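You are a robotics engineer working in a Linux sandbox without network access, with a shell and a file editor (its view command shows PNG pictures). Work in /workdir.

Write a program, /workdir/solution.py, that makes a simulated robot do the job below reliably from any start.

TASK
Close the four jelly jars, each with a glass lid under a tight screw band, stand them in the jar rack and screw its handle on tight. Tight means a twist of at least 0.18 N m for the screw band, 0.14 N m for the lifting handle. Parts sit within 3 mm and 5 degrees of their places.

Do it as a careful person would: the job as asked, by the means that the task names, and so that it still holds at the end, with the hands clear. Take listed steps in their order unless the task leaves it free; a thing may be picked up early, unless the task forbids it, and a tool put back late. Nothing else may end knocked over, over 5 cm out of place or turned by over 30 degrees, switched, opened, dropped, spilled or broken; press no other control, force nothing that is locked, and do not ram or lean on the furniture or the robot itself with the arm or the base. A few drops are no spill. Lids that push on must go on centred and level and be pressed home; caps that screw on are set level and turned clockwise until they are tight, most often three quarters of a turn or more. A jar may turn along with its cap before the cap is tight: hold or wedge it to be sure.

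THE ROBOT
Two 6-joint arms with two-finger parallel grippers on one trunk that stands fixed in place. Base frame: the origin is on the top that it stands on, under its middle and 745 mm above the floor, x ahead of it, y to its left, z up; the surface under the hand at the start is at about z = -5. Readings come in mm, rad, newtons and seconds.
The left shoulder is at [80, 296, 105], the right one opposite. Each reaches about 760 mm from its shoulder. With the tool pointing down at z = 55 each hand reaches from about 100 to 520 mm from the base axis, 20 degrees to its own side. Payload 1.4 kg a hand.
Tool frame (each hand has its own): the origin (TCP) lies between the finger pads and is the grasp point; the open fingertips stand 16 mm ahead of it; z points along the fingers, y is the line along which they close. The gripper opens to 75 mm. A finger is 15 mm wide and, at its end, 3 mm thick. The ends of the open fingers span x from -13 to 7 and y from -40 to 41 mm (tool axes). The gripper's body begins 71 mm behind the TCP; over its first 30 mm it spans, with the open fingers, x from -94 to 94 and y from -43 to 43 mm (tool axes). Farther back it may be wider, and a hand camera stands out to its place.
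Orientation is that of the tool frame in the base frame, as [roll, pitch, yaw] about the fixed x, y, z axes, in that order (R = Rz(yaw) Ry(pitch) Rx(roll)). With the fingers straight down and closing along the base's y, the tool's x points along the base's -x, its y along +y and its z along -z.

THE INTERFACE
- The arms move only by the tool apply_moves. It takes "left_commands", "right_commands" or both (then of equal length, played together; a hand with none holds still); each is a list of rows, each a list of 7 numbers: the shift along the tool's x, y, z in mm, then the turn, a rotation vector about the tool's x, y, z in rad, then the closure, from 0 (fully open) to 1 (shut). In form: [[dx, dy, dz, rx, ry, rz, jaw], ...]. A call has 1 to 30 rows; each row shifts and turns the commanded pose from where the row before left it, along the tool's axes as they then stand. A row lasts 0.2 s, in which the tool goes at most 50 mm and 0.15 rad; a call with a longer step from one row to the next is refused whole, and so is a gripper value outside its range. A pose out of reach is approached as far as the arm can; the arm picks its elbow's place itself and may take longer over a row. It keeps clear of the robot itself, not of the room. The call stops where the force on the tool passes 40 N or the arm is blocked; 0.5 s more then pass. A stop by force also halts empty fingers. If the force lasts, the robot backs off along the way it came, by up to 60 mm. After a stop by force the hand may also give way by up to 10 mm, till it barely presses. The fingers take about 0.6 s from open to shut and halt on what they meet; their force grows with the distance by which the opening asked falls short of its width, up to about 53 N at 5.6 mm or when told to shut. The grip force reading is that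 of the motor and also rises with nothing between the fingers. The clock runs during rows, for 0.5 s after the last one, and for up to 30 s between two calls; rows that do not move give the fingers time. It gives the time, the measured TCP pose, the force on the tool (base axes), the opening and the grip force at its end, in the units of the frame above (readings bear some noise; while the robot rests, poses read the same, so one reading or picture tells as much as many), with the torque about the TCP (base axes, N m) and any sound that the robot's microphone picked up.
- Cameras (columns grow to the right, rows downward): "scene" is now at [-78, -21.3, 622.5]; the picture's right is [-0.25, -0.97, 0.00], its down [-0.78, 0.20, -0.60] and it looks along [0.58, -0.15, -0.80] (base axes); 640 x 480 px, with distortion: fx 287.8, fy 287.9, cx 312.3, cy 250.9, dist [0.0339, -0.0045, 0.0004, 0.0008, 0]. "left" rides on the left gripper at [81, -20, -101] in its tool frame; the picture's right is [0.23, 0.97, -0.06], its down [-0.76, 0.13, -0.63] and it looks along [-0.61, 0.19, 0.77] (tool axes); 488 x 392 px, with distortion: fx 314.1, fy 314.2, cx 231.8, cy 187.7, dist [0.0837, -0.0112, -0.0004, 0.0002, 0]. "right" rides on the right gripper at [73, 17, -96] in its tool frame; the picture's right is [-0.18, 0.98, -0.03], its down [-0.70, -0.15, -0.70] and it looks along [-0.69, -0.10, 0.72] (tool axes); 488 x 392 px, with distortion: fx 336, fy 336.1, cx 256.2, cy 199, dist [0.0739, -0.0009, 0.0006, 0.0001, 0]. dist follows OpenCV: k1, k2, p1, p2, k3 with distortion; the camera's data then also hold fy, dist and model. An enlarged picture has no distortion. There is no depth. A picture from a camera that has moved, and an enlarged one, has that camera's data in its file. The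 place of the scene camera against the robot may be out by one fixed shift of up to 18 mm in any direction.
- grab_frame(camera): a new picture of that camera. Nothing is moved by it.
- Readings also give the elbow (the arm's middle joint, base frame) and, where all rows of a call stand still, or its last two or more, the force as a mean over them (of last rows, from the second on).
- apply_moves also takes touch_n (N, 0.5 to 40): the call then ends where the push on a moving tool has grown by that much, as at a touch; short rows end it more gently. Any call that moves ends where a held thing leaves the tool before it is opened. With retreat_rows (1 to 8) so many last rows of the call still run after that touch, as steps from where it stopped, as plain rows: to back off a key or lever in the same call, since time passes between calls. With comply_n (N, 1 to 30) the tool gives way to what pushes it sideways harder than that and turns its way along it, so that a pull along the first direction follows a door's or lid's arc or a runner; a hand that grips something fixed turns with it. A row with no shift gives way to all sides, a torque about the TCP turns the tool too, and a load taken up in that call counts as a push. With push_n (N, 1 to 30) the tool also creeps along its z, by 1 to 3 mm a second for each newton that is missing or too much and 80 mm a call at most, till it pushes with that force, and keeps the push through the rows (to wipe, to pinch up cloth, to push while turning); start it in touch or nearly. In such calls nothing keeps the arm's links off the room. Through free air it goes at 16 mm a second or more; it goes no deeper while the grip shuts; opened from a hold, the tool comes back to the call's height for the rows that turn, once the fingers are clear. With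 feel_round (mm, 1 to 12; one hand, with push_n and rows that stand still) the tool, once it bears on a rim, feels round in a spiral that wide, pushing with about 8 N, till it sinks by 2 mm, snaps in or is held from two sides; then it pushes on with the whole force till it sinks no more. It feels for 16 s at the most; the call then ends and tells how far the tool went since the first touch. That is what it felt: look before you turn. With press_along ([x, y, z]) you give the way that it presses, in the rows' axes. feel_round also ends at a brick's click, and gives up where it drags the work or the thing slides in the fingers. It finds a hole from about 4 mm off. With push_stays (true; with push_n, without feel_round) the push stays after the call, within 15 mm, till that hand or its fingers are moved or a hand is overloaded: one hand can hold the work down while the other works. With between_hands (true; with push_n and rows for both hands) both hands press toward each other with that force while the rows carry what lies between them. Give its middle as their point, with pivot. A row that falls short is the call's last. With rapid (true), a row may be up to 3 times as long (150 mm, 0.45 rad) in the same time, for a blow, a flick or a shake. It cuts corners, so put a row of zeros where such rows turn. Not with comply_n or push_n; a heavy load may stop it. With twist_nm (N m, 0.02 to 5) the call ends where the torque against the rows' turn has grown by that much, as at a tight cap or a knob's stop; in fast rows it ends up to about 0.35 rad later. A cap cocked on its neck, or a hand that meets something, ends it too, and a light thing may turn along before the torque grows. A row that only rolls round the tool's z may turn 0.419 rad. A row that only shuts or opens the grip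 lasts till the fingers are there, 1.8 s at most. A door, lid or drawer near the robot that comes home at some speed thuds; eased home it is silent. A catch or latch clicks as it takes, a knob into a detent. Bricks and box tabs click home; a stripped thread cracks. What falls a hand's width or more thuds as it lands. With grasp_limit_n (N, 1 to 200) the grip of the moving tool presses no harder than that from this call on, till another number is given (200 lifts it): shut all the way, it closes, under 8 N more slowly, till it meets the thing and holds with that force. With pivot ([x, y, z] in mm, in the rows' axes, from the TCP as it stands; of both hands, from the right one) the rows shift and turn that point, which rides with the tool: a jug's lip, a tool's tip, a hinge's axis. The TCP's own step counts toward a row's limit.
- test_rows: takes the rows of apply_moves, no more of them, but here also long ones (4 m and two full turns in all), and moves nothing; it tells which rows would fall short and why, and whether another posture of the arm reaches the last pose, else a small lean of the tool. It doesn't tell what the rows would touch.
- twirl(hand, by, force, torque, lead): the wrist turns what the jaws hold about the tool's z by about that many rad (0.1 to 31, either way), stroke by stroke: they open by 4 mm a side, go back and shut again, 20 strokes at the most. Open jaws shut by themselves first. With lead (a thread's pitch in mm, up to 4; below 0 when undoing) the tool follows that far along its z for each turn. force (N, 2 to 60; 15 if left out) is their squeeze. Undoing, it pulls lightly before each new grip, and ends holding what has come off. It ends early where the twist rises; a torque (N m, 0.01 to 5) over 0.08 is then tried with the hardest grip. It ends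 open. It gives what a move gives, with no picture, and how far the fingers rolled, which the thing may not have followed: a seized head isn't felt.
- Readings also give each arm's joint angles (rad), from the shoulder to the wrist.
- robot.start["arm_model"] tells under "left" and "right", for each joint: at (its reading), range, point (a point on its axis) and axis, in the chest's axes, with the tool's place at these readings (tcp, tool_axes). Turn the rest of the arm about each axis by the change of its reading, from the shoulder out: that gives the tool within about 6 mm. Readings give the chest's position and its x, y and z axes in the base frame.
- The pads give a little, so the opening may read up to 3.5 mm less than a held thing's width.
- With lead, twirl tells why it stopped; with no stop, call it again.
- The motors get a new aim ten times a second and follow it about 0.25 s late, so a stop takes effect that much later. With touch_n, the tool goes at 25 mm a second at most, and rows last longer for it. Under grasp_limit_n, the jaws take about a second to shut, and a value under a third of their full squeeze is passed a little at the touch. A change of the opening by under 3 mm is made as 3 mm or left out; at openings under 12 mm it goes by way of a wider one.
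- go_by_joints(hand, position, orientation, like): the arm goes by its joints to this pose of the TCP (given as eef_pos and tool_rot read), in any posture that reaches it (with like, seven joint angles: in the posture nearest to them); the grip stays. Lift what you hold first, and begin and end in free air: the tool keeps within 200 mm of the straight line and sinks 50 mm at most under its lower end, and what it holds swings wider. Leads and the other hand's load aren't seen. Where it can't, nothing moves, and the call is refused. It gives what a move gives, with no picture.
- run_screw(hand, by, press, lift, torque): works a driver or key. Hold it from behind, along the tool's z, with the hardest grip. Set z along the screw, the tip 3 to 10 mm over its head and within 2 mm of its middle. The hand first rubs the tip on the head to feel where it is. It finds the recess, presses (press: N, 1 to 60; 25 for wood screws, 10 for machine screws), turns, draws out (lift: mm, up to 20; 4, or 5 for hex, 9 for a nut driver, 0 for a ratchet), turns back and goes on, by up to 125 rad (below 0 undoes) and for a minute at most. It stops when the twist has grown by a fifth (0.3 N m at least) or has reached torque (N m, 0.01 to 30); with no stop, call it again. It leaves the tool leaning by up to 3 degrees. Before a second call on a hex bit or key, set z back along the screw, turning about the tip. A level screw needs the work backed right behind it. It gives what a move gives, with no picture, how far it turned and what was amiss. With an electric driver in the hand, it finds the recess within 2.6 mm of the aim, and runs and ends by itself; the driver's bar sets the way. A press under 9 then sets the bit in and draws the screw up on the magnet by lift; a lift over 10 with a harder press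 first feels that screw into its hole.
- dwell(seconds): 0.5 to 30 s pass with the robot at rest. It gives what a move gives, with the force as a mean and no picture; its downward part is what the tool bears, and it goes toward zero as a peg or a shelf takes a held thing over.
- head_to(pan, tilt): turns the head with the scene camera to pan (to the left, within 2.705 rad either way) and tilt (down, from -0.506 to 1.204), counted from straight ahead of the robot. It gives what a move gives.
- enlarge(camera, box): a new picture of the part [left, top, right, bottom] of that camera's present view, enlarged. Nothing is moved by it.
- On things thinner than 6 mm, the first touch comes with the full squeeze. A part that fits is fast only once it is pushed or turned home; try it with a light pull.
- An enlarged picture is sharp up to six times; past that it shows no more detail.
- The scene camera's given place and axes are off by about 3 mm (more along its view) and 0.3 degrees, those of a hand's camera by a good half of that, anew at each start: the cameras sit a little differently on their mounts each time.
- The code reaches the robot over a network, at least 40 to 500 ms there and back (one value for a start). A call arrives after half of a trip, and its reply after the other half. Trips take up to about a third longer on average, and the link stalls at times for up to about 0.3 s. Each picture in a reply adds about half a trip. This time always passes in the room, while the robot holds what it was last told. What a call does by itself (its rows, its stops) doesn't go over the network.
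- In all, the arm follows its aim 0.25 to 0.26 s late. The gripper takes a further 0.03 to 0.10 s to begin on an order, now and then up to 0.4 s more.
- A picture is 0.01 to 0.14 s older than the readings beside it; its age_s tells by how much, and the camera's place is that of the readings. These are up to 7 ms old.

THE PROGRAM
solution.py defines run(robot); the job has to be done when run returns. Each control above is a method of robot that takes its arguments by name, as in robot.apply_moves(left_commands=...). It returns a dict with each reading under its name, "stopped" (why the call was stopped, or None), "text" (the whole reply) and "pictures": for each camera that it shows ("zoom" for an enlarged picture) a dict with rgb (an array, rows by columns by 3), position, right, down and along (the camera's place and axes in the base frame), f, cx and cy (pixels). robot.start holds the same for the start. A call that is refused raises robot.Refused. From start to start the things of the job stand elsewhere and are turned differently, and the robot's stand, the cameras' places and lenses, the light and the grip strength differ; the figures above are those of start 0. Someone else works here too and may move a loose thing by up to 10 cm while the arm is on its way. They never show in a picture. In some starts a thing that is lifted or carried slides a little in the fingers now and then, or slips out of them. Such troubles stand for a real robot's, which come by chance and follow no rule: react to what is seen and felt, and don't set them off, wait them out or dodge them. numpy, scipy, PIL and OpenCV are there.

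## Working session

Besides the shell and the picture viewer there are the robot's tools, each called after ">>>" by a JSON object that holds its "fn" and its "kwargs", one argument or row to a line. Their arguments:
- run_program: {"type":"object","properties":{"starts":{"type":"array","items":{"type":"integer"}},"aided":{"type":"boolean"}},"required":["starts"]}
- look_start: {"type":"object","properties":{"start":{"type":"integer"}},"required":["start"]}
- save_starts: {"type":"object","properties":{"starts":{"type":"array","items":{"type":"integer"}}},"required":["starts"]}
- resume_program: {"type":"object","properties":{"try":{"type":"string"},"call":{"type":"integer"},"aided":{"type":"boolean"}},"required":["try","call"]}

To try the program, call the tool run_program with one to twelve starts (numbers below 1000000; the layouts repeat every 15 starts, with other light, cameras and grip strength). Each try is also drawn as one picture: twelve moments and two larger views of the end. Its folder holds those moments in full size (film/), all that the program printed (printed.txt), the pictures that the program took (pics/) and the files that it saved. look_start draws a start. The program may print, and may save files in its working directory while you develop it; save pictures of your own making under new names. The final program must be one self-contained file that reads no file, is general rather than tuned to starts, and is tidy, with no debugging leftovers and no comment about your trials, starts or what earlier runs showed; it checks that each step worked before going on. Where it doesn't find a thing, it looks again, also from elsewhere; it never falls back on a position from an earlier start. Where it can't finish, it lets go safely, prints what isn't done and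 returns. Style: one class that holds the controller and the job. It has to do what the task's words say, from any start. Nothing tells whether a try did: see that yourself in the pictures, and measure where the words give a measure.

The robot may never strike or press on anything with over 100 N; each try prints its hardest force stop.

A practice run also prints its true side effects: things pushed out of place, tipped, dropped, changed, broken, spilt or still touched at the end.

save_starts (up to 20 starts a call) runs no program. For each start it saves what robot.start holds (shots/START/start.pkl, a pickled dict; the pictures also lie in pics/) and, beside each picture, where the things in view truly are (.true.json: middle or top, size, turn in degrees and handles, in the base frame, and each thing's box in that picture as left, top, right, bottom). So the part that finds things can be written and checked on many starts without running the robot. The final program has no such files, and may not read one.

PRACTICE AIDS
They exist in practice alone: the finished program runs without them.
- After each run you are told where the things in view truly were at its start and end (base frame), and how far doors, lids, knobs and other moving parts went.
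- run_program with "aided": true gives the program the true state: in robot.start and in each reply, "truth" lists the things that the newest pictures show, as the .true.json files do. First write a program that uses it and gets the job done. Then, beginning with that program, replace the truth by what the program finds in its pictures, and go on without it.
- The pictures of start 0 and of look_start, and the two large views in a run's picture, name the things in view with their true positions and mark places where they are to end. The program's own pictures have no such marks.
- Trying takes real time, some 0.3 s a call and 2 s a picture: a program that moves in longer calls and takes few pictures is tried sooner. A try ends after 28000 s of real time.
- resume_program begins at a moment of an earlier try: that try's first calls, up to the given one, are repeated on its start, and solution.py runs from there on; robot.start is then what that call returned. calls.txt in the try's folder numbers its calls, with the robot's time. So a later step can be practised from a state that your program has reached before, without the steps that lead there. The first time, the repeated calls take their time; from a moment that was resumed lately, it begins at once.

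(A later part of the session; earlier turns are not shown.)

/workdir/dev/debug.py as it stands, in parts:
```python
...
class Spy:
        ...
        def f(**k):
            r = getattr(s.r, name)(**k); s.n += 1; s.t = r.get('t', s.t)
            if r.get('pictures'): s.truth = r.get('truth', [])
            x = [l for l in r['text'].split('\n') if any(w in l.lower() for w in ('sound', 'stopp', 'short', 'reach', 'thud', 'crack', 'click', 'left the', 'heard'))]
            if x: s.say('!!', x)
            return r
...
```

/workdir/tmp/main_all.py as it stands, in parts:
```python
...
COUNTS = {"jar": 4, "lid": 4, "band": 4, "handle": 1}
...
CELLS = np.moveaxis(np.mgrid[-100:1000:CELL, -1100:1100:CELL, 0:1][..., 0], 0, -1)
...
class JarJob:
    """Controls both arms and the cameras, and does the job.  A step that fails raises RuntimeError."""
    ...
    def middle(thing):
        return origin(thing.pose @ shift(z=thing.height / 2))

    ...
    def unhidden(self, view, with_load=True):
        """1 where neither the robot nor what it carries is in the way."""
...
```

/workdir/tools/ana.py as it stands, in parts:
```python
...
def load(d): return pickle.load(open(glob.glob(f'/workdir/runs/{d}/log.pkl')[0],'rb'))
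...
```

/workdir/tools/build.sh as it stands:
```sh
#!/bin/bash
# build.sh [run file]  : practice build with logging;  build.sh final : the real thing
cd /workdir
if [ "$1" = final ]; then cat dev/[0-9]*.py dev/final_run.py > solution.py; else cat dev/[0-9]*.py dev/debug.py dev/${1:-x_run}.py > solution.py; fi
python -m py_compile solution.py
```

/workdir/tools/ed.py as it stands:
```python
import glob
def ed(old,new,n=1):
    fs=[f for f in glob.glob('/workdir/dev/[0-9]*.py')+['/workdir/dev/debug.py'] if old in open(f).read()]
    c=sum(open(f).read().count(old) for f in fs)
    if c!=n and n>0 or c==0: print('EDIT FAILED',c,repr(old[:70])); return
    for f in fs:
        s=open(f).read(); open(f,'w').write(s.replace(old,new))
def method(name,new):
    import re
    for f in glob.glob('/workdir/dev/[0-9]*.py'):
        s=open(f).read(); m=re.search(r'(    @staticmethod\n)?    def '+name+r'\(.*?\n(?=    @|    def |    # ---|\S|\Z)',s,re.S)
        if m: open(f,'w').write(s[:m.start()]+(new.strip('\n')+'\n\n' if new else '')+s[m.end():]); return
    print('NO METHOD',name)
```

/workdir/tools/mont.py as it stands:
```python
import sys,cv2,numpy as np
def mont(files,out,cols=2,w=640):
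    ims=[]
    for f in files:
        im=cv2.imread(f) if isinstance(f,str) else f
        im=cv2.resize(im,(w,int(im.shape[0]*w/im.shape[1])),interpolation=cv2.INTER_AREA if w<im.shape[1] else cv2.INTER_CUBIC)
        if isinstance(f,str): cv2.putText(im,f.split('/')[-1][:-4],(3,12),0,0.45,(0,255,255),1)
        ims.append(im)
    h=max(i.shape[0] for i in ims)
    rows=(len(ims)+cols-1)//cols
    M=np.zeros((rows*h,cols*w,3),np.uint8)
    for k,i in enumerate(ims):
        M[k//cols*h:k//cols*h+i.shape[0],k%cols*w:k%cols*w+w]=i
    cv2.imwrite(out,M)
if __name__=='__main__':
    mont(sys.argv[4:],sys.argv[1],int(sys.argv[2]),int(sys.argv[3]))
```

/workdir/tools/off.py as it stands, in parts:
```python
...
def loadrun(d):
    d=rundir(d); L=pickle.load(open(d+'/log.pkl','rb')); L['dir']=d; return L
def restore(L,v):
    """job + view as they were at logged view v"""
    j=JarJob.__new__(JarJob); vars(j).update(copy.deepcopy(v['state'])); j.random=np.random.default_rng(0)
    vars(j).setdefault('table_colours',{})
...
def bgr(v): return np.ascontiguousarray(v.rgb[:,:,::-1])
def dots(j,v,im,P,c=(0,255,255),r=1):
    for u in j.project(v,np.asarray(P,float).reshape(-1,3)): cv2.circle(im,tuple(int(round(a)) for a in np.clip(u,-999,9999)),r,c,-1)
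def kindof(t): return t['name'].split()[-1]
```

>>> {"fn": "run_program", "kwargs": {
  "starts": [30,31,32,33,35,36,37,38,39,41,42,43],
  "aided": true
}}

```text
start 30: the program ran to its end; ended at 203 s after 77 calls; force stops 0; side effects: none; picture: runs/015_start30/film.png
truly, at the start (base frame, mm): jar rack middle [447.0, -74.0, 61.0], turned -172.0 degrees; quince jelly jar middle [142.0, 66.0, 36.0], turned 87.0 degrees; glass lid middle [353.0, -416.0, 3.0], turned 149.0 degrees; quince jelly jar middle [287.0, 300.0, 36.0], turned 55.0 degrees; glass lid middle [230.0, -310.0, 3.0], turned 105.0 degrees; quince jelly jar middle [329.0, 136.0, 36.0], turned 91.0 degrees; glass lid middle [377.0, -294.0, 3.0], turned 153.0 degrees; quince jelly jar middle [442.0, 168.0, 36.0], turned -85.0 degrees; glass lid middle [449.0, -285.0, 3.0], turned 56.0 degrees; screw band middle [265.0, -386.0, 6.0], turned 91.0 degrees; screw band middle [214.0, -580.0, 6.0], turned 139.0 degrees; screw band middle [472.0, -507.0, 6.0], turned 27.0 degrees; screw band middle [255.0, -179.0, 6.0], turned -175.0 degrees; lifting handle middle [214.0, 234.0, 6.0], turned -174.0 degrees; water bath pot middle [529.0, 426.0, 86.0], turned -94.0 degrees; copper preserving pan middle [716.0, -411.0, 48.0], turned -120.0 degrees
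truly, at the end (base frame, mm): jar rack middle [447.0, -74.0, 61.0], turned -172.0 degrees; quince jelly jar middle [142.0, 66.0, 36.0], turned 87.0 degrees; glass lid middle [353.0, -416.0, 3.0], turned 149.0 degrees; quince jelly jar middle [287.0, 300.0, 36.0], turned 55.0 degrees; glass lid middle [230.0, -310.0, 3.0], turned 105.0 degrees; quince jelly jar middle [329.0, 136.0, 36.0], turned 91.0 degrees; glass lid middle [377.0, -294.0, 3.0], turned 153.0 degrees; quince jelly jar middle [442.0, 168.0, 36.0], turned -85.0 degrees; glass lid middle [449.0, -285.0, 3.0], turned 56.0 degrees; screw band middle [265.0, -386.0, 6.0], turned 91.0 degrees; screw band middle [214.0, -580.0, 6.0], turned 139.0 degrees; screw band middle [472.0, -507.0, 6.0], turned 27.0 degrees; screw band middle [255.0, -179.0, 6.0], turned -175.0 degrees; lifting handle middle [214.0, 234.0, 6.0], turned -174.0 degrees
{'jar': 4, 'lid': 4, 'band': 4, 'handle': 2} 132.5

start 31: the program ran to its end; ended at 182 s after 76 calls; force stops 0; side effects: none; picture: runs/015_start31/film.png
truly, at the start (base frame, mm): jar rack middle [388.0, -103.0, 61.0], turned 19.0 degrees; quince jelly jar middle [324.0, 180.0, 37.0], turned -168.0 degrees; glass lid middle [170.0, -217.0, 3.0], turned -90.0 degrees; quince jelly jar middle [187.0, 104.0, 37.0], turned 146.0 degrees; glass lid middle [460.0, -361.0, 3.0], turned -108.0 degrees; quince jelly jar middle [435.0, 161.0, 37.0], turned 124.0 degrees; glass lid middle [241.0, -252.0, 3.0], turned -177.0 degrees; quince jelly jar middle [148.0, -39.0, 37.0], turned 58.0 degrees; glass lid middle [227.0, -607.0, 3.0], turned 91.0 degrees; screw band middle [173.0, -566.0, 6.0], turned 29.0 degrees; screw band middle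 [247.0, -349.0, 6.0], turned 153.0 degrees; screw band middle [304.0, -564.0, 6.0], turned -74.0 degrees; lifting handle middle [328.0, 82.0, 6.0], turned 129.0 degrees; water bath pot middle [472.0, 374.0, 87.0], turned -74.0 degrees; leaflet middle [661.0, -108.0, 128.0], turned -91.0 degrees; copper preserving pan middle [609.0, -528.0, 49.0], turned -61.0 degrees
truly, at the end (base frame, mm): jar rack middle [388.0, -103.0, 61.0], turned 19.0 degrees; quince jelly jar middle [324.0, 180.0, 37.0], turned -168.0 degrees; glass lid middle [170.0, -217.0, 3.0], turned -90.0 degrees; quince jelly jar middle [187.0, 104.0, 37.0], turned 146.0 degrees; glass lid middle [460.0, -361.0, 3.0], turned -108.0 degrees; quince jelly jar middle [435.0, 161.0, 37.0], turned 124.0 degrees; glass lid middle [241.0, -252.0, 3.0], turned -177.0 degrees; quince jelly jar middle [148.0, -39.0, 37.0], turned 58.0 degrees; glass lid middle [227.0, -607.0, 3.0], turned 91.0 degrees; screw band middle [173.0, -566.0, 6.0], turned 29.0 degrees; screw band middle [247.0, -349.0, 6.0], turned 153.0 degrees; screw band middle [304.0, -564.0, 6.0], turned -74.0 degrees; screw band middle [402.0, -605.0, 6.0], turned 143.0 degrees; lifting handle middle [328.0, 82.0, 6.0], turned 129.0 degrees; copper preserving pan middle [609.0, -528.0, 49.0], turned -61.0 degrees; water bath pot middle [472.0, 374.0, 87.0], turned -74.0 degrees
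{'jar': 4, 'lid': 4, 'band': 4, 'handle': 1} 118.3

start 32: the program ran to its end; ended at 179 s after 74 calls; force stops 0; side effects: none; picture: runs/015_start32/film.png
truly, at the start (base frame, mm): jar rack middle [353.0, 291.0, 56.0], turned -13.0 degrees; quince jelly jar middle [196.0, 411.0, 31.0], turned 171.0 degrees; glass lid middle [441.0, 16.0, -2.0], turned 31.0 degrees; quince jelly jar middle [288.0, 495.0, 31.0], turned -114.0 degrees; glass lid middle [495.0, 95.0, -2.0], turned 96.0 degrees; quince jelly jar middle [579.0, 391.0, 31.0], turned -140.0 degrees; glass lid middle [319.0, -151.0, -2.0], turned 110.0 degrees; quince jelly jar middle [582.0, 579.0, 31.0], turned -50.0 degrees; glass lid middle [373.0, -42.0, -2.0], turned -37.0 degrees; screw band middle [165.0, -164.0, 1.0], turned 33.0 degrees; screw band middle [299.0, 19.0, 1.0], turned 146.0 degrees; screw band middle [227.0, -102.0, 1.0], turned 102.0 degrees; screw band middle [102.0, 171.0, 1.0], turned 86.0 degrees; lifting handle middle [380.0, 548.0, 1.0], turned 25.0 degrees; copper preserving pan middle [508.0, -213.0, 43.0], turned -158.0 degrees
truly, at the end (base frame, mm): jar rack middle [353.0, 291.0, 56.0], turned -13.0 degrees; quince jelly jar middle [196.0, 411.0, 31.0], turned 171.0 degrees; glass lid middle [441.0, 16.0, -2.0], turned 31.0 degrees; quince jelly jar middle [288.0, 495.0, 31.0], turned -114.0 degrees; glass lid middle [495.0, 95.0, -2.0], turned 96.0 degrees; quince jelly jar middle [579.0, 391.0, 31.0], turned -140.0 degrees; glass lid middle [339.0, -101.0, -2.0], turned 107.0 degrees; quince jelly jar middle [582.0, 579.0, 31.0], turned -50.0 degrees; glass lid middle [373.0, -42.0, -2.0], turned -37.0 degrees; screw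 band middle [165.0, -164.0, 1.0], turned 33.0 degrees; screw band middle [299.0, 19.0, 1.0], turned 146.0 degrees; screw band middle [227.0, -102.0, 1.0], turned 102.0 degrees; screw band middle [102.0, 171.0, 1.0], turned 86.0 degrees; lifting handle middle [380.0, 548.0, 1.0], turned 25.0 degrees; copper preserving pan middle [508.0, -213.0, 43.0], turned -158.0 degrees
{'jar': 4, 'lid': 4, 'band': 4, 'handle': 1} 112.8

start 33: the program ran to its end; ended at 172 s after 76 calls; force stops 0; side effects: none; picture: runs/015_start33/film.png
truly, at the start (base frame, mm): jar rack middle [273.0, -131.0, 60.0], turned 12.0 degrees; quince jelly jar middle [303.0, 144.0, 35.0], turned -100.0 degrees; glass lid middle [451.0, -144.0, 2.0], turned -3.0 degrees; quince jelly jar middle [169.0, 197.0, 35.0], turned -66.0 degrees; glass lid middle [420.0, -432.0, 2.0], turned -48.0 degrees; quince jelly jar middle [440.0, 42.0, 35.0], turned 90.0 degrees; glass lid middle [450.0, -534.0, 2.0], turned 172.0 degrees; quince jelly jar middle [282.0, 255.0, 35.0], turned -96.0 degrees; glass lid middle [235.0, -368.0, 2.0], turned -114.0 degrees; screw band middle [175.0, -444.0, 5.0], turned -15.0 degrees; screw band middle [428.0, -324.0, 5.0], turned -112.0 degrees; screw band middle [478.0, -232.0, 5.0], turned -114.0 degrees; lifting handle middle [287.0, 67.0, 5.0], turned -169.0 degrees; water bath pot middle [568.0, 372.0, 85.0], turned -71.0 degrees; leaflet middle [664.0, -63.0, 127.0], turned -94.0 degrees; copper preserving pan middle [710.0, -521.0, 47.0], turned -51.0 degrees
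truly, at the end (base frame, mm): jar rack middle [273.0, -131.0, 60.0], turned 12.0 degrees; quince jelly jar middle [303.0, 144.0, 35.0], turned -100.0 degrees; glass lid middle [451.0, -144.0, 2.0], turned -3.0 degrees; quince jelly jar middle [169.0, 197.0, 35.0], turned -66.0 degrees; glass lid middle [420.0, -432.0, 2.0], turned -48.0 degrees; quince jelly jar middle [440.0, 42.0, 35.0], turned 90.0 degrees; glass lid middle [450.0, -534.0, 2.0], turned 172.0 degrees; quince jelly jar middle [282.0, 255.0, 35.0], turned -96.0 degrees; glass lid middle [235.0, -368.0, 2.0], turned -114.0 degrees; screw band middle [253.0, -459.0, 5.0], turned 92.0 degrees; screw band middle [428.0, -324.0, 5.0], turned -112.0 degrees; screw band middle [478.0, -232.0, 5.0], turned -114.0 degrees; lifting handle middle [287.0, 67.0, 5.0], turned -169.0 degrees
{'jar': 4, 'lid': 4, 'band': 4, 'handle': 1} 104.3

start 35: the program ran to its end; ended at 289 s after 101 calls; force stops 0; side effects: none; picture: runs/015_start35/film.png
truly, at the start (base frame, mm): jar rack middle [308.0, -217.0, 64.0], turned -109.0 degrees; quince jelly jar middle [230.0, 172.0, 40.0], turned -112.0 degrees; glass lid middle [238.0, -403.0, 6.0], turned -46.0 degrees; quince jelly jar middle [255.0, -37.0, 40.0], turned -77.0 degrees; glass lid middle [326.0, -506.0, 6.0], turned -53.0 degrees; quince jelly jar middle [114.0, -51.0, 40.0], turned 103.0 degrees; glass lid middle [268.0, -721.0, 6.0], turned 59.0 degrees; quince jelly jar middle [366.0, 136.0, 40.0], turned 3.0 degrees; glass lid middle [463.0, -482.0, 6.0], turned -74.0 degrees; screw band middle [550.0, -449.0, 9.0], turned 169.0 degrees; screw band middle [356.0, -423.0, 9.0], turned 163.0 degrees; screw band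 middle [118.0, -432.0, 9.0], turned -27.0 degrees; screw band middle [383.0, -658.0, 9.0], turned 161.0 degrees; lifting handle middle [444.0, -119.0, 10.0], turned -81.0 degrees; water bath pot middle [586.0, 244.0, 90.0], turned -92.0 degrees
truly, at the end (base frame, mm): jar rack middle [308.0, -217.0, 64.0], turned -109.0 degrees; quince jelly jar middle [230.0, 172.0, 40.0], turned -112.0 degrees; glass lid middle [238.0, -403.0, 6.0], turned -46.0 degrees; quince jelly jar middle [255.0, -37.0, 40.0], turned -77.0 degrees; glass lid middle [326.0, -506.0, 6.0], turned -53.0 degrees; quince jelly jar middle [114.0, -51.0, 40.0], turned 103.0 degrees; quince jelly jar middle [366.0, 136.0, 40.0], turned 3.0 degrees; glass lid middle [463.0, -482.0, 6.0], turned -74.0 degrees; screw band middle [550.0, -449.0, 9.0], turned 169.0 degrees; screw band middle [356.0, -423.0, 9.0], turned 163.0 degrees; lifting handle middle [444.0, -119.0, 10.0], turned -81.0 degrees; leaflet middle [643.0, -176.0, 132.0], turned -82.0 degrees; copper preserving pan middle [675.0, -616.0, 52.0], turned -96.0 degrees
{'jar': 4, 'lid': 4, 'band': 4, 'handle': 3} 221.7

start 36: the program ran to its end; ended at 15 s after 11 calls; force stops 0; side effects: none; picture: runs/015_start36/film.png
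truly, at the start (base frame, mm): jar rack middle [265.0, 339.0, 61.0], turned -82.0 degrees; quince jelly jar middle [264.0, 627.0, 37.0], turned -78.0 degrees; glass lid middle [361.0, 69.0, 3.0], turned 171.0 degrees; quince jelly jar middle [50.0, 578.0, 37.0], turned 41.0 degrees; glass lid middle [198.0, -73.0, 3.0], turned -158.0 degrees; quince jelly jar middle [129.0, 814.0, 37.0], turned 171.0 degrees; glass lid middle [296.0, 21.0, 3.0], turned -23.0 degrees; quince jelly jar middle [180.0, 722.0, 37.0], turned -103.0 degrees; glass lid middle [374.0, -64.0, 3.0], turned -37.0 degrees; screw band middle [118.0, 49.0, 6.0], turned -139.0 degrees; screw band middle [249.0, 131.0, 6.0], turned 44.0 degrees; screw band middle [340.0, 202.0, 6.0], turned -99.0 degrees; screw band middle [117.0, 141.0, 6.0], turned -62.0 degrees; lifting handle middle [248.0, 547.0, 6.0], turned -4.0 degrees; leaflet middle [598.0, 398.0, 128.0], turned -69.0 degrees; copper preserving pan middle [674.0, -55.0, 49.0], turned -62.0 degrees
truly, at the end (base frame, mm): jar rack middle [265.0, 339.0, 61.0], turned -82.0 degrees; quince jelly jar middle [264.0, 627.0, 37.0], turned -78.0 degrees; glass lid middle [361.0, 69.0, 3.0], turned 171.0 degrees; quince jelly jar middle [50.0, 578.0, 37.0], turned 41.0 degrees; glass lid middle [198.0, -73.0, 3.0], turned -158.0 degrees; glass lid middle [296.0, 21.0, 3.0], turned -23.0 degrees; quince jelly jar middle [180.0, 722.0, 37.0], turned -103.0 degrees; glass lid middle [374.0, -64.0, 3.0], turned -37.0 degrees; screw band middle [118.0, 49.0, 6.0], turned -139.0 degrees; screw band middle [249.0, 131.0, 6.0], turned 44.0 degrees; screw band middle [340.0, 202.0, 6.0], turned -99.0 degrees; screw band middle [117.0, 141.0, 6.0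], turned -62.0 degrees; lifting handle middle [248.0, 547.0, 6.0], turned -4.0 degrees
ERR the left camera doesn't find the rack

start 37: the program ran to its end; ended at 200 s after 85 calls; force stops 0; side effects: none; picture: runs/015_start37/film.png
truly, at the start (base frame, mm): jar rack middle [350.0, 220.0, 60.0], turned -85.0 degrees; quince jelly jar middle [335.0, 652.0, 36.0], turned -151.0 degrees; glass lid middle [342.0, -238.0, 2.0], turned -24.0 degrees; quince jelly jar middle [198.0, 418.0, 36.0], turned -9.0 degrees; glass lid middle [363.0, 68.0, 2.0], turned 120.0 degrees; quince jelly jar middle [552.0, 522.0, 36.0], turned -138.0 degrees; glass lid middle [428.0, -33.0, 2.0], turned -74.0 degrees; quince jelly jar middle [481.0, 450.0, 36.0], turned -107.0 degrees; glass lid middle [183.0, 159.0, 2.0], turned -33.0 degrees; screw band middle [147.0, 67.0, 5.0], turned 51.0 degrees; screw band middle [277.0, -103.0, 5.0], turned -7.0 degrees; screw band middle [460.0, 56.0, 5.0], turned -6.0 degrees; screw band middle [91.0, -74.0, 5.0], turned 57.0 degrees; lifting handle middle [284.0, 442.0, 5.0], turned -95.0 degrees; copper preserving pan middle [558.0, -220.0, 48.0], turned -111.0 degrees
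truly, at the end (base frame, mm): jar rack middle [350.0, 220.0, 60.0], turned -85.0 degrees; quince jelly jar middle [335.0, 652.0, 36.0], turned -151.0 degrees; glass lid middle [342.0, -238.0, 2.0], turned -24.0 degrees; quince jelly jar middle [198.0, 418.0, 36.0], turned -9.0 degrees; glass lid middle [363.0, 68.0, 2.0], turned 120.0 degrees; quince jelly jar middle [552.0, 522.0, 36.0], turned -138.0 degrees; glass lid middle [428.0, -33.0, 2.0], turned -74.0 degrees; quince jelly jar middle [481.0, 450.0, 36.0], turned -107.0 degrees; glass lid middle [183.0, 159.0, 2.0], turned -33.0 degrees; screw band middle [147.0, 67.0, 5.0], turned 51.0 degrees; screw band middle [277.0, -103.0, 5.0], turned -7.0 degrees; screw band middle [460.0, 56.0, 5.0], turned -6.0 degrees; screw band middle [91.0, -74.0, 5.0], turned 57.0 degrees; lifting handle middle [284.0, 442.0, 5.0], turned -95.0 degrees; copper preserving pan middle [559.0, -220.0, 48.0], turned -111.0 degrees
{'jar': 4, 'lid': 4, 'band': 4, 'handle': 4} 132.3

start 38: the program ran to its end; ended at 160 s after 71 calls; force stops 0; side effects: none; picture: runs/015_start38/film.png
truly, at the start (base frame, mm): jar rack middle [368.0, 201.0, 57.0], turned -23.0 degrees; quince jelly jar middle [213.0, 293.0, 33.0], turned 47.0 degrees; glass lid middle [98.0, -16.0, -1.0], turned -16.0 degrees; quince jelly jar middle [350.0, 460.0, 33.0], turned 27.0 degrees; glass lid middle [158.0, -290.0, -1.0], turned 170.0 degrees; quince jelly jar middle [152.0, 69.0, 33.0], turned -168.0 degrees; glass lid middle [235.0, -64.0, -1.0], turned 160.0 degrees; quince jelly jar middle [210.0, 534.0, 33.0], turned 67.0 degrees; glass lid middle [45.0, -130.0, -1.0], turned -133.0 degrees; screw band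 middle [360.0, 41.0, 2.0], turned -106.0 degrees; screw band middle [364.0, -89.0, 2.0], turned 134.0 degrees; screw band middle [299.0, -173.0, 2.0], turned -171.0 degrees; screw band middle [250.0, 11.0, 2.0], turned -34.0 degrees; lifting handle middle [482.0, 341.0, 2.0], turned -91.0 degrees; copper preserving pan middle [519.0, -278.0, 45.0], turned -49.0 degrees; leaflet middle [629.0, 130.0, 124.0], turned -89.0 degrees
truly, at the end (base frame, mm): jar rack middle [368.0, 201.0, 57.0], turned -23.0 degrees; quince jelly jar middle [213.0, 293.0, 33.0], turned 47.0 degrees; glass lid middle [98.0, -16.0, -1.0], turned -16.0 degrees; quince jelly jar middle [350.0, 460.0, 33.0], turned 27.0 degrees; glass lid middle [158.0, -290.0, -1.0], turned 170.0 degrees; quince jelly jar middle [152.0, 69.0, 33.0], turned -168.0 degrees; glass lid middle [235.0, -64.0, -1.0], turned 160.0 degrees; quince jelly jar middle [210.0, 534.0, 33.0], turned 67.0 degrees; glass lid middle [45.0, -130.0, -1.0], turned -133.0 degrees; screw band middle [360.0, 41.0, 2.0], turned -106.0 degrees; screw band middle [364.0, -89.0, 2.0], turned 134.0 degrees; screw band middle [299.0, -173.0, 2.0], turned -171.0 degrees; screw band middle [250.0, 11.0, 2.0], turned -34.0 degrees; lifting handle middle [482.0, 341.0, 2.0], turned -91.0 degrees; copper preserving pan middle [519.0, -278.0, 45.0], turned -49.0 degrees
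{'jar': 4, 'lid': 4, 'band': 4, 'handle': 1} 107.7

start 39: the program ran to its end; ended at 265 s after 104 calls; force stops 0; side effects: none; picture: runs/015_start39/film.png
truly, at the start (base frame, mm): jar rack middle [259.0, -221.0, 64.0], turned -101.0 degrees; quince jelly jar middle [151.0, 129.0, 39.0], turned -8.0 degrees; quince jelly jar middle [133.0, -25.0, 39.0], turned 144.0 degrees; glass lid middle [203.0, -765.0, 6.0], turned 74.0 degrees; quince jelly jar middle [268.0, 43.0, 39.0], turned 140.0 degrees; glass lid middle [211.0, -410.0, 6.0], turned 133.0 degrees; quince jelly jar middle [416.0, 39.0, 39.0], turned -150.0 degrees; glass lid middle [410.0, -465.0, 6.0], turned 62.0 degrees; screw band middle [17.0, -450.0, 9.0], turned 119.0 degrees; screw band middle [47.0, -584.0, 9.0], turned 141.0 degrees; screw band middle [281.0, -763.0, 9.0], turned 145.0 degrees; screw band middle [320.0, -425.0, 9.0], turned 1.0 degrees; lifting handle middle [443.0, -91.0, 9.0], turned 30.0 degrees; leaflet middle [591.0, -276.0, 131.0], turned -98.0 degrees; water bath pot middle [589.0, 162.0, 89.0], turned -77.0 degrees
truly, at the end (base frame, mm): jar rack middle [259.0, -221.0, 64.0], turned -101.0 degrees; quince jelly jar middle [177.0, 60.0, 39.0], turned -4.0 degrees; quince jelly jar middle [133.0, -25.0, 39.0], turned 144.0 degrees; quince jelly jar middle [268.0, 43.0, 39.0], turned 140.0 degrees; quince jelly jar middle [416.0, 39.0, 39.0], turned -150.0 degrees; glass lid middle [410.0, -465.0, 6.0], turned 62.0 degrees; screw band middle [320.0, -425.0, 9.0], turned 1.0 degrees; lifting handle middle [443.0, -91.0, 9.0], turned 30.0 degrees; leaflet middle [591.0, -276.0, 131.0], turned -98.0 degrees
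{'jar': 4, 'lid': 3, 'band': 3, 'handle': 1} 201.3

start 41: the program ran to its end; ended at 304 s after 111 calls; force stops 0; side effects: none; picture: runs/015_start41/film.png
truly, at the start (base frame, mm): jar rack middle [277.0, -229.0, 63.0], turned -101.0 degrees; quince jelly jar middle [71.0, -105.0, 38.0], turned -102.0 degrees; glass lid middle [453.0, -466.0, 5.0], turned -166.0 degrees; quince jelly jar middle [149.0, -41.0, 38.0], turned 3.0 degrees; quince jelly jar middle [330.0, -51.0, 38.0], turned -33.0 degrees; glass lid middle [264.0, -605.0, 5.0], turned -177.0 degrees; quince jelly jar middle [390.0, 80.0, 38.0], turned 51.0 degrees; glass lid middle [352.0, -415.0, 5.0], turned -57.0 degrees; screw band middle [48.0, -647.0, 8.0], turned -65.0 degrees; screw band middle [148.0, -657.0, 8.0], turned 161.0 degrees; screw band middle [86.0, -529.0, 8.0], turned 20.0 degrees; screw band middle [201.0, -544.0, 8.0], turned -166.0 degrees; lifting handle middle [368.0, 171.0, 8.0], turned -7.0 degrees; leaflet middle [603.0, -146.0, 130.0], turned -85.0 degrees; water bath pot middle [544.0, 261.0, 89.0], turned -93.0 degrees; copper preserving pan middle [504.0, -689.0, 51.0], turned -110.0 degrees
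truly, at the end (base frame, mm): jar rack middle [277.0, -229.0, 63.0], turned -101.0 degrees; quince jelly jar middle [71.0, -105.0, 38.0], turned -102.0 degrees; glass lid middle [453.0, -466.0, 5.0], turned -166.0 degrees; quince jelly jar middle [149.0, -41.0, 38.0], turned 3.0 degrees; glass lid middle [237.0, -464.0, 5.0], turned -122.0 degrees; quince jelly jar middle [330.0, -51.0, 38.0], turned -33.0 degrees; glass lid middle [264.0, -605.0, 5.0], turned -177.0 degrees; quince jelly jar middle [390.0, 80.0, 38.0], turned 51.0 degrees; screw band middle [148.0, -657.0, 8.0], turned 161.0 degrees; screw band middle [201.0, -544.0, 8.0], turned -166.0 degrees; lifting handle middle [368.0, 171.0, 8.0], turned -7.0 degrees; copper preserving pan middle [504.0, -689.0, 51.0], turned -110.0 degrees
{'jar': 4, 'lid': 4, 'band': 3, 'handle': 5} 222.0

start 42: the program ran to its end; ended at 211 s after 94 calls; force stops 0; side effects: none; picture: runs/015_start42/film.png
truly, at the start (base frame, mm): jar rack middle [385.0, 250.0, 56.0], turned -104.0 degrees; quince jelly jar middle [140.0, 425.0, 31.0], turned 40.0 degrees; glass lid middle [398.0, 83.0, -2.0], turned -91.0 degrees; glass lid middle [195.0, 93.0, -2.0], turned -153.0 degrees; quince jelly jar middle [226.0, 493.0, 31.0], turned 91.0 degrees; glass lid middle [147.0, 234.0, -2.0], turned 34.0 degrees; quince jelly jar middle [535.0, 483.0, 31.0], turned 63.0 degrees; glass lid middle [294.0, -222.0, -2.0], turned 56.0 degrees; screw band middle [364.0, -51.0, 1.0], turned -98.0 degrees; screw band middle [161.0, -34.0, 1.0], turned 173.0 degrees; screw band middle [325.0, 71.0, 1.0], turned 144.0 degrees; screw band middle [391.0, 16.0, 1.0], turned -87.0 degrees; lifting handle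 middle [512.0, 405.0, 1.0], turned -21.0 degrees; copper preserving pan middle [599.0, -252.0, 43.0], turned -101.0 degrees; leaflet middle [697.0, 270.0, 123.0], turned -88.0 degrees
truly, at the end (base frame, mm): jar rack middle [385.0, 250.0, 56.0], turned -104.0 degrees; quince jelly jar middle [140.0, 425.0, 31.0], turned 40.0 degrees; glass lid middle [398.0, 83.0, -2.0], turned -91.0 degrees; quince jelly jar middle [467.0, 599.0, 31.0], turned 115.0 degrees; glass lid middle [195.0, 93.0, -2.0], turned -153.0 degrees; quince jelly jar middle [226.0, 493.0, 31.0], turned 91.0 degrees; glass lid middle [147.0, 234.0, -2.0], turned 34.0 degrees; quince jelly jar middle [535.0, 483.0, 31.0], turned 63.0 degrees; screw band middle [161.0, -34.0, 1.0], turned 173.0 degrees; screw band middle [325.0, 71.0, 1.0], turned 144.0 degrees; screw band middle [391.0, 16.0, 1.0], turned -87.0 degrees; lifting handle middle [512.0, 405.0, 1.0], turned -21.0 degrees
{'jar': 3, 'lid': 4, 'band': 4, 'handle': 1} 156.6

start 43: the program ran to its end; ended at 280 s after 107 calls; force stops 0; side effects: none; picture: runs/015_start43/film.png
truly, at the start (base frame, mm): jar rack middle [257.0, -298.0, 60.0], turned -108.0 degrees; quince jelly jar middle [43.0, -103.0, 36.0], turned -60.0 degrees; glass lid middle [179.0, -521.0, 2.0], turned 114.0 degrees; quince jelly jar middle [147.0, -15.0, 36.0], turned -103.0 degrees; glass lid middle [249.0, -646.0, 2.0], turned 172.0 degrees; quince jelly jar middle [395.0, -103.0, 36.0], turned -120.0 degrees; glass lid middle [135.0, -641.0, 2.0], turned -89.0 degrees; quince jelly jar middle [366.0, 84.0, 36.0], turned 54.0 degrees; glass lid middle [162.0, -815.0, 2.0], turned 64.0 degrees; screw band middle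 [36.0, -587.0, 5.0], turned -122.0 degrees; screw band middle [80.0, -530.0, 5.0], turned -110.0 degrees; screw band middle [427.0, -523.0, 5.0], turned 111.0 degrees; screw band middle [257.0, -532.0, 5.0], turned 121.0 degrees; lifting handle middle [279.0, -3.0, 5.0], turned 2.0 degrees; leaflet middle [591.0, -415.0, 127.0], turned -96.0 degrees; water bath pot middle [554.0, 195.0, 86.0], turned -81.0 degrees
truly, at the end (base frame, mm): jar rack middle [257.0, -298.0, 60.0], turned -108.0 degrees; quince jelly jar middle [43.0, -103.0, 36.0], turned -60.0 degrees; glass lid middle [179.0, -521.0, 2.0], turned 114.0 degrees; quince jelly jar middle [147.0, -15.0, 36.0], turned -103.0 degrees; glass lid middle [249.0, -646.0, 2.0], turned 172.0 degrees; quince jelly jar middle [395.0, -103.0, 36.0], turned -120.0 degrees; quince jelly jar middle [366.0, 84.0, 36.0], turned 54.0 degrees; screw band middle [427.0, -523.0, 5.0], turned 111.0 degrees; screw band middle [257.0, -532.0, 5.0], turned 121.0 degrees; lifting handle middle [279.0, -3.0, 5.0], turned 2.0 degrees; leaflet middle [591.0, -415.0, 127.0], turned -96.0 degrees; copper preserving pan middle [505.0, -870.0, 48.0], turned -51.0 degrees
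{'jar': 4, 'lid': 3, 'band': 3, 'handle': 2} 209.1
```

```bash
cd /workdir
cat > tmp/c.py <<'E'
import sys; sys.path.insert(0,'tools')
from off import *
LAY=pickle.load(open('tmp/layouts.pkl','rb')); ims=[]
for d in sorted(glob.glob('runs/01[45]_*')):
    s=int(d[-2:]); L=loadrun(d[5:]); T=LAY[s%15]
    for v in L['views'][:3]+L['views']:
        for t in v['truth']:
            k=kindof(t)
            if sum(kindof(u)==k for u in T)<COUNTS.get(k,1) and all(norm(np.array(u['centre'])-t['centre'])>30 for u in T): T.append(t)
    th=L['state']['things']
    ex=[(t.kind,JarJob.middle(t)[:2].round()) for t in th if not t.lost and not any(kindof(u)==t.kind and norm((JarJob.middle(t)-u['centre'])[:2])<40 for u in T)]
    ms=[(kindof(u),u['centre'][:2]) for u in T if kindof(u) in COUNTS and not any(kindof(u)==t.kind and not t.lost and norm((JarJob.middle(t)-u['centre'])[:2])<40 for t in th)]
    print(s,len(T),'extra',*[f'{k}{p}' for k,p in ex],'miss',*[f'{k}{p}' for k,p in ms])
    if s in (39,41,42,43,35,37):
        j,v=restore(L,L['views'][2 if s in(42,) else 1]); j.on_table=L['state']['on_table']; im=bgr(v); im[j.unhidden(v)<.5]//=2
        dots(j,v,im,CELLS[::2,::2][j.on_table[::2,::2]],(255,255,255),0); c=L['state']['clutter']; dots(j,v,im,np.c_[c[:,:2],0*c[:,0]],(255,0,255),2); ims.append(im)
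pickle.dump(LAY,open('tmp/layouts.pkl','wb'))
mont(ims,'tmp/m.png',3,600)
E
python tmp/c.py
```

```text
34 17 extra miss
40 17 extra miss
30 17 extra handle[487. 181.] miss
31 17 extra miss
32 16 extra miss
33 17 extra miss
35 17 extra handle[   4. -873.] handle[   8. -933.] missTraceback (most recent call last):
  File "/workdir/tmp/c.py", line 15, in <module>
    j,v=restore(L,L['views'][2 if s in(42,) else 1]); j.on_table=L['state']['on_table']; im=bgr(v); im[j.unhidden(v)<.5]//=2
        ~~~~~~~^^^^^^^^^^^^^^^^^^^^^^^^^^^^^^^^^^^^^
  File "/workdir/tools/off.py", line 23, in restore
    w.rgb=cv2.imread(glob.glob(f"{L['dir']}/pics/{v['n']+L.get('off',0):03d}_*.png")[0])[:,:,::-1].copy()
                     ~~~~~~~~~~~~~~~~~~~~~~~~~~~~~~~~~~~~~~~~~~~~~~~~~~~~~~~~~~~~~~~^^^
IndexError: list index out of range
```

View /workdir/tmp/m.png

```text
The path /workdir/tmp/m.png does not exist. Please provide a valid path.
```

```bash
cd /workdir && sed -i "s/L.get('off',0)/L.get('off',1)/" tools/off.py && python tmp/c.py | tail -7
```

```text
30 17 extra handle[487. 181.] miss
31 17 extra miss
32 16 extra miss
33 17 extra miss
35 17 extra handle[   4. -873.] handle[   8. -933.] miss
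36 16 extra miss jar[50.0, 578.0] jar[129.0, 814.0] jar[180.0, 722.0]
37 17 extra handle[326. 658.] handle[384. 700.] handle[484. 448.] missTraceback (most recent call last):
  File "/workdir/tmp/c.py", line 15, in <module>
    j,v=restore(L,L['views'][2 if s in(42,) else 1]); j.on_table=L['state']['on_table']; im=bgr(v); im[j.unhidden(v)<.5]//=2
        ~~~~~~~^^^^^^^^^^^^^^^^^^^^^^^^^^^^^^^^^^^^^
  File "/workdir/tools/off.py", line 23, in restore
    w.rgb=cv2.imread(glob.glob(f"{L['dir']}/pics/{v['n']+L.get('off',1):03d}_*.png")[0])[:,:,::-1].copy()
                     ~~~~~~~~~~~~~~~~~~~~~~~~~~~~~~~~~~~~~~~~~~~~~~~~~~~~~~~~~~~~~~~^^^
IndexError: list index out of range
```

View /workdir/tmp/m.png

```text
The path /workdir/tmp/m.png does not exist. Please provide a valid path.
```

```bash
cd /workdir && ls runs/015_start39/pics | head -12 | tr '\n' ' '; head -8 runs/015_start39/calls.txt; ls runs/015_start37/pics | head -12 | tr '\n' ' '; python - <<'E'
s=open('/workdir/tools/off.py').read()
s=s.replace("L['dir']=d; return L","L['dir']=d\n    fs=sorted([f for f in glob.glob(d+'/pics/*.png')],key=lambda f:int(f.split('/')[-1].split('_')[0]))\n    for v,f in zip(L['views'],fs[len(fs)-len(L['views']):]): v['file']=f\n    return L")
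s=s.replace('''glob.glob(f"{L['dir']}/pics/{v['n']+L.get('off',1):03d}_*.png")[0]''',"v['file']")
open('/workdir/tools/off.py','w').write(s)
E
python tmp/c.py | tail -5
```

```text
000_left.json 000_left.png 000_right.json 000_right.png 000_scene.json 000_scene.png 005_scene.json 005_scene.png 007_scene.json 007_scene.png 009_scene.json 009_scene.png 1 4.2 s apply_moves
2 8.4 s apply_moves
3 9.9 s head_to
4 10.1 s grab_frame
5 11.7 s head_to
6 11.9 s grab_frame
7 14.0 s head_to
8 14.2 s grab_frame
000_left.json 000_left.png 000_right.json 000_right.png 000_scene.json 000_scene.png 006_scene.json 006_scene.png 008_scene.json 008_scene.png 010_scene.json 010_scene.png 38 17 extra miss
39 17 extra miss lid[203.0, -765.0] band[47.0, -584.0]
41 17 extra handle[ 394. -576.] handle[ 383. -670.] handle[ 394. -724.] handle[148. -47.] miss band[48.0, -647.0]
42 17 extra miss jar[140.0, 425.0]
43 17 extra handle[  43. -110.] miss lid[162.0, -815.0] band[36.0, -587.0]
```

View /workdir/tmp/m.png

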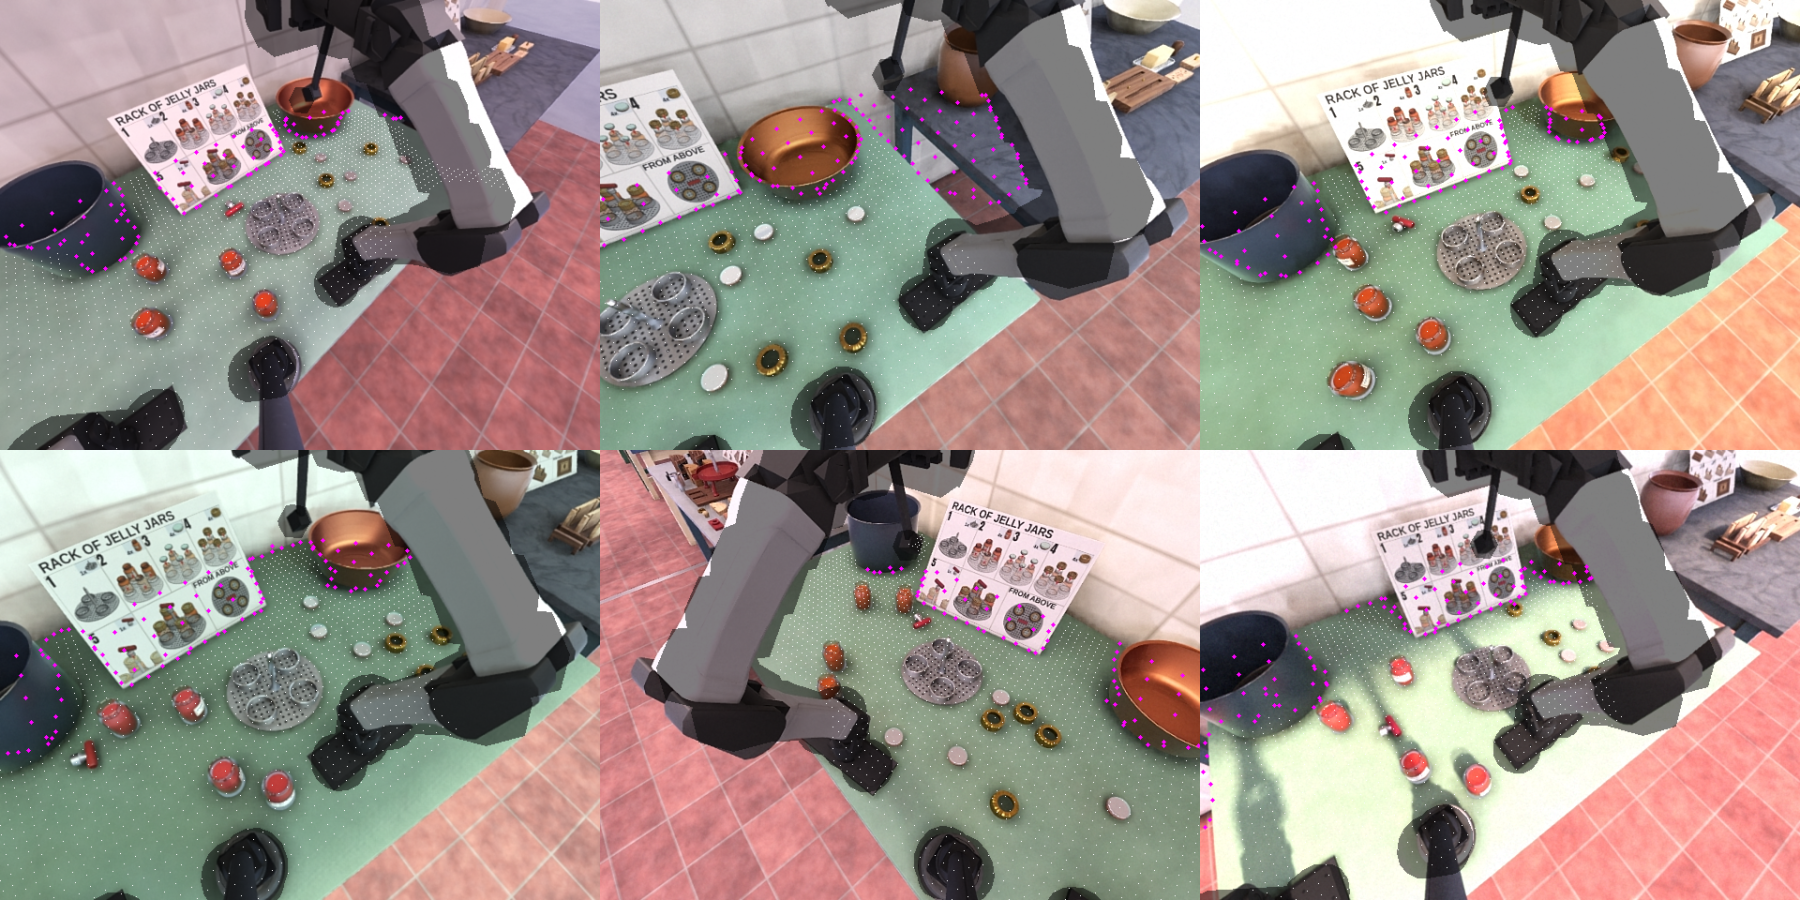

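```bash
cd /workdir && cat > tmp/c.py <<'E'
import sys; sys.path.insert(0,'tools')
from off import *
ims=[]
for s in (43,35,39,32,41):
    L=loadrun(f'015_start{s}'); V=[v for v in L['views'] if v['where']=='']
    for i in (0,2,-9,-7,-5,-2): ims.append(cv2.imread(V[i]['file']))
mont(ims,'tmp/m.png',6,310)
E
python tmp/c.py
```

```text
(no output)
```

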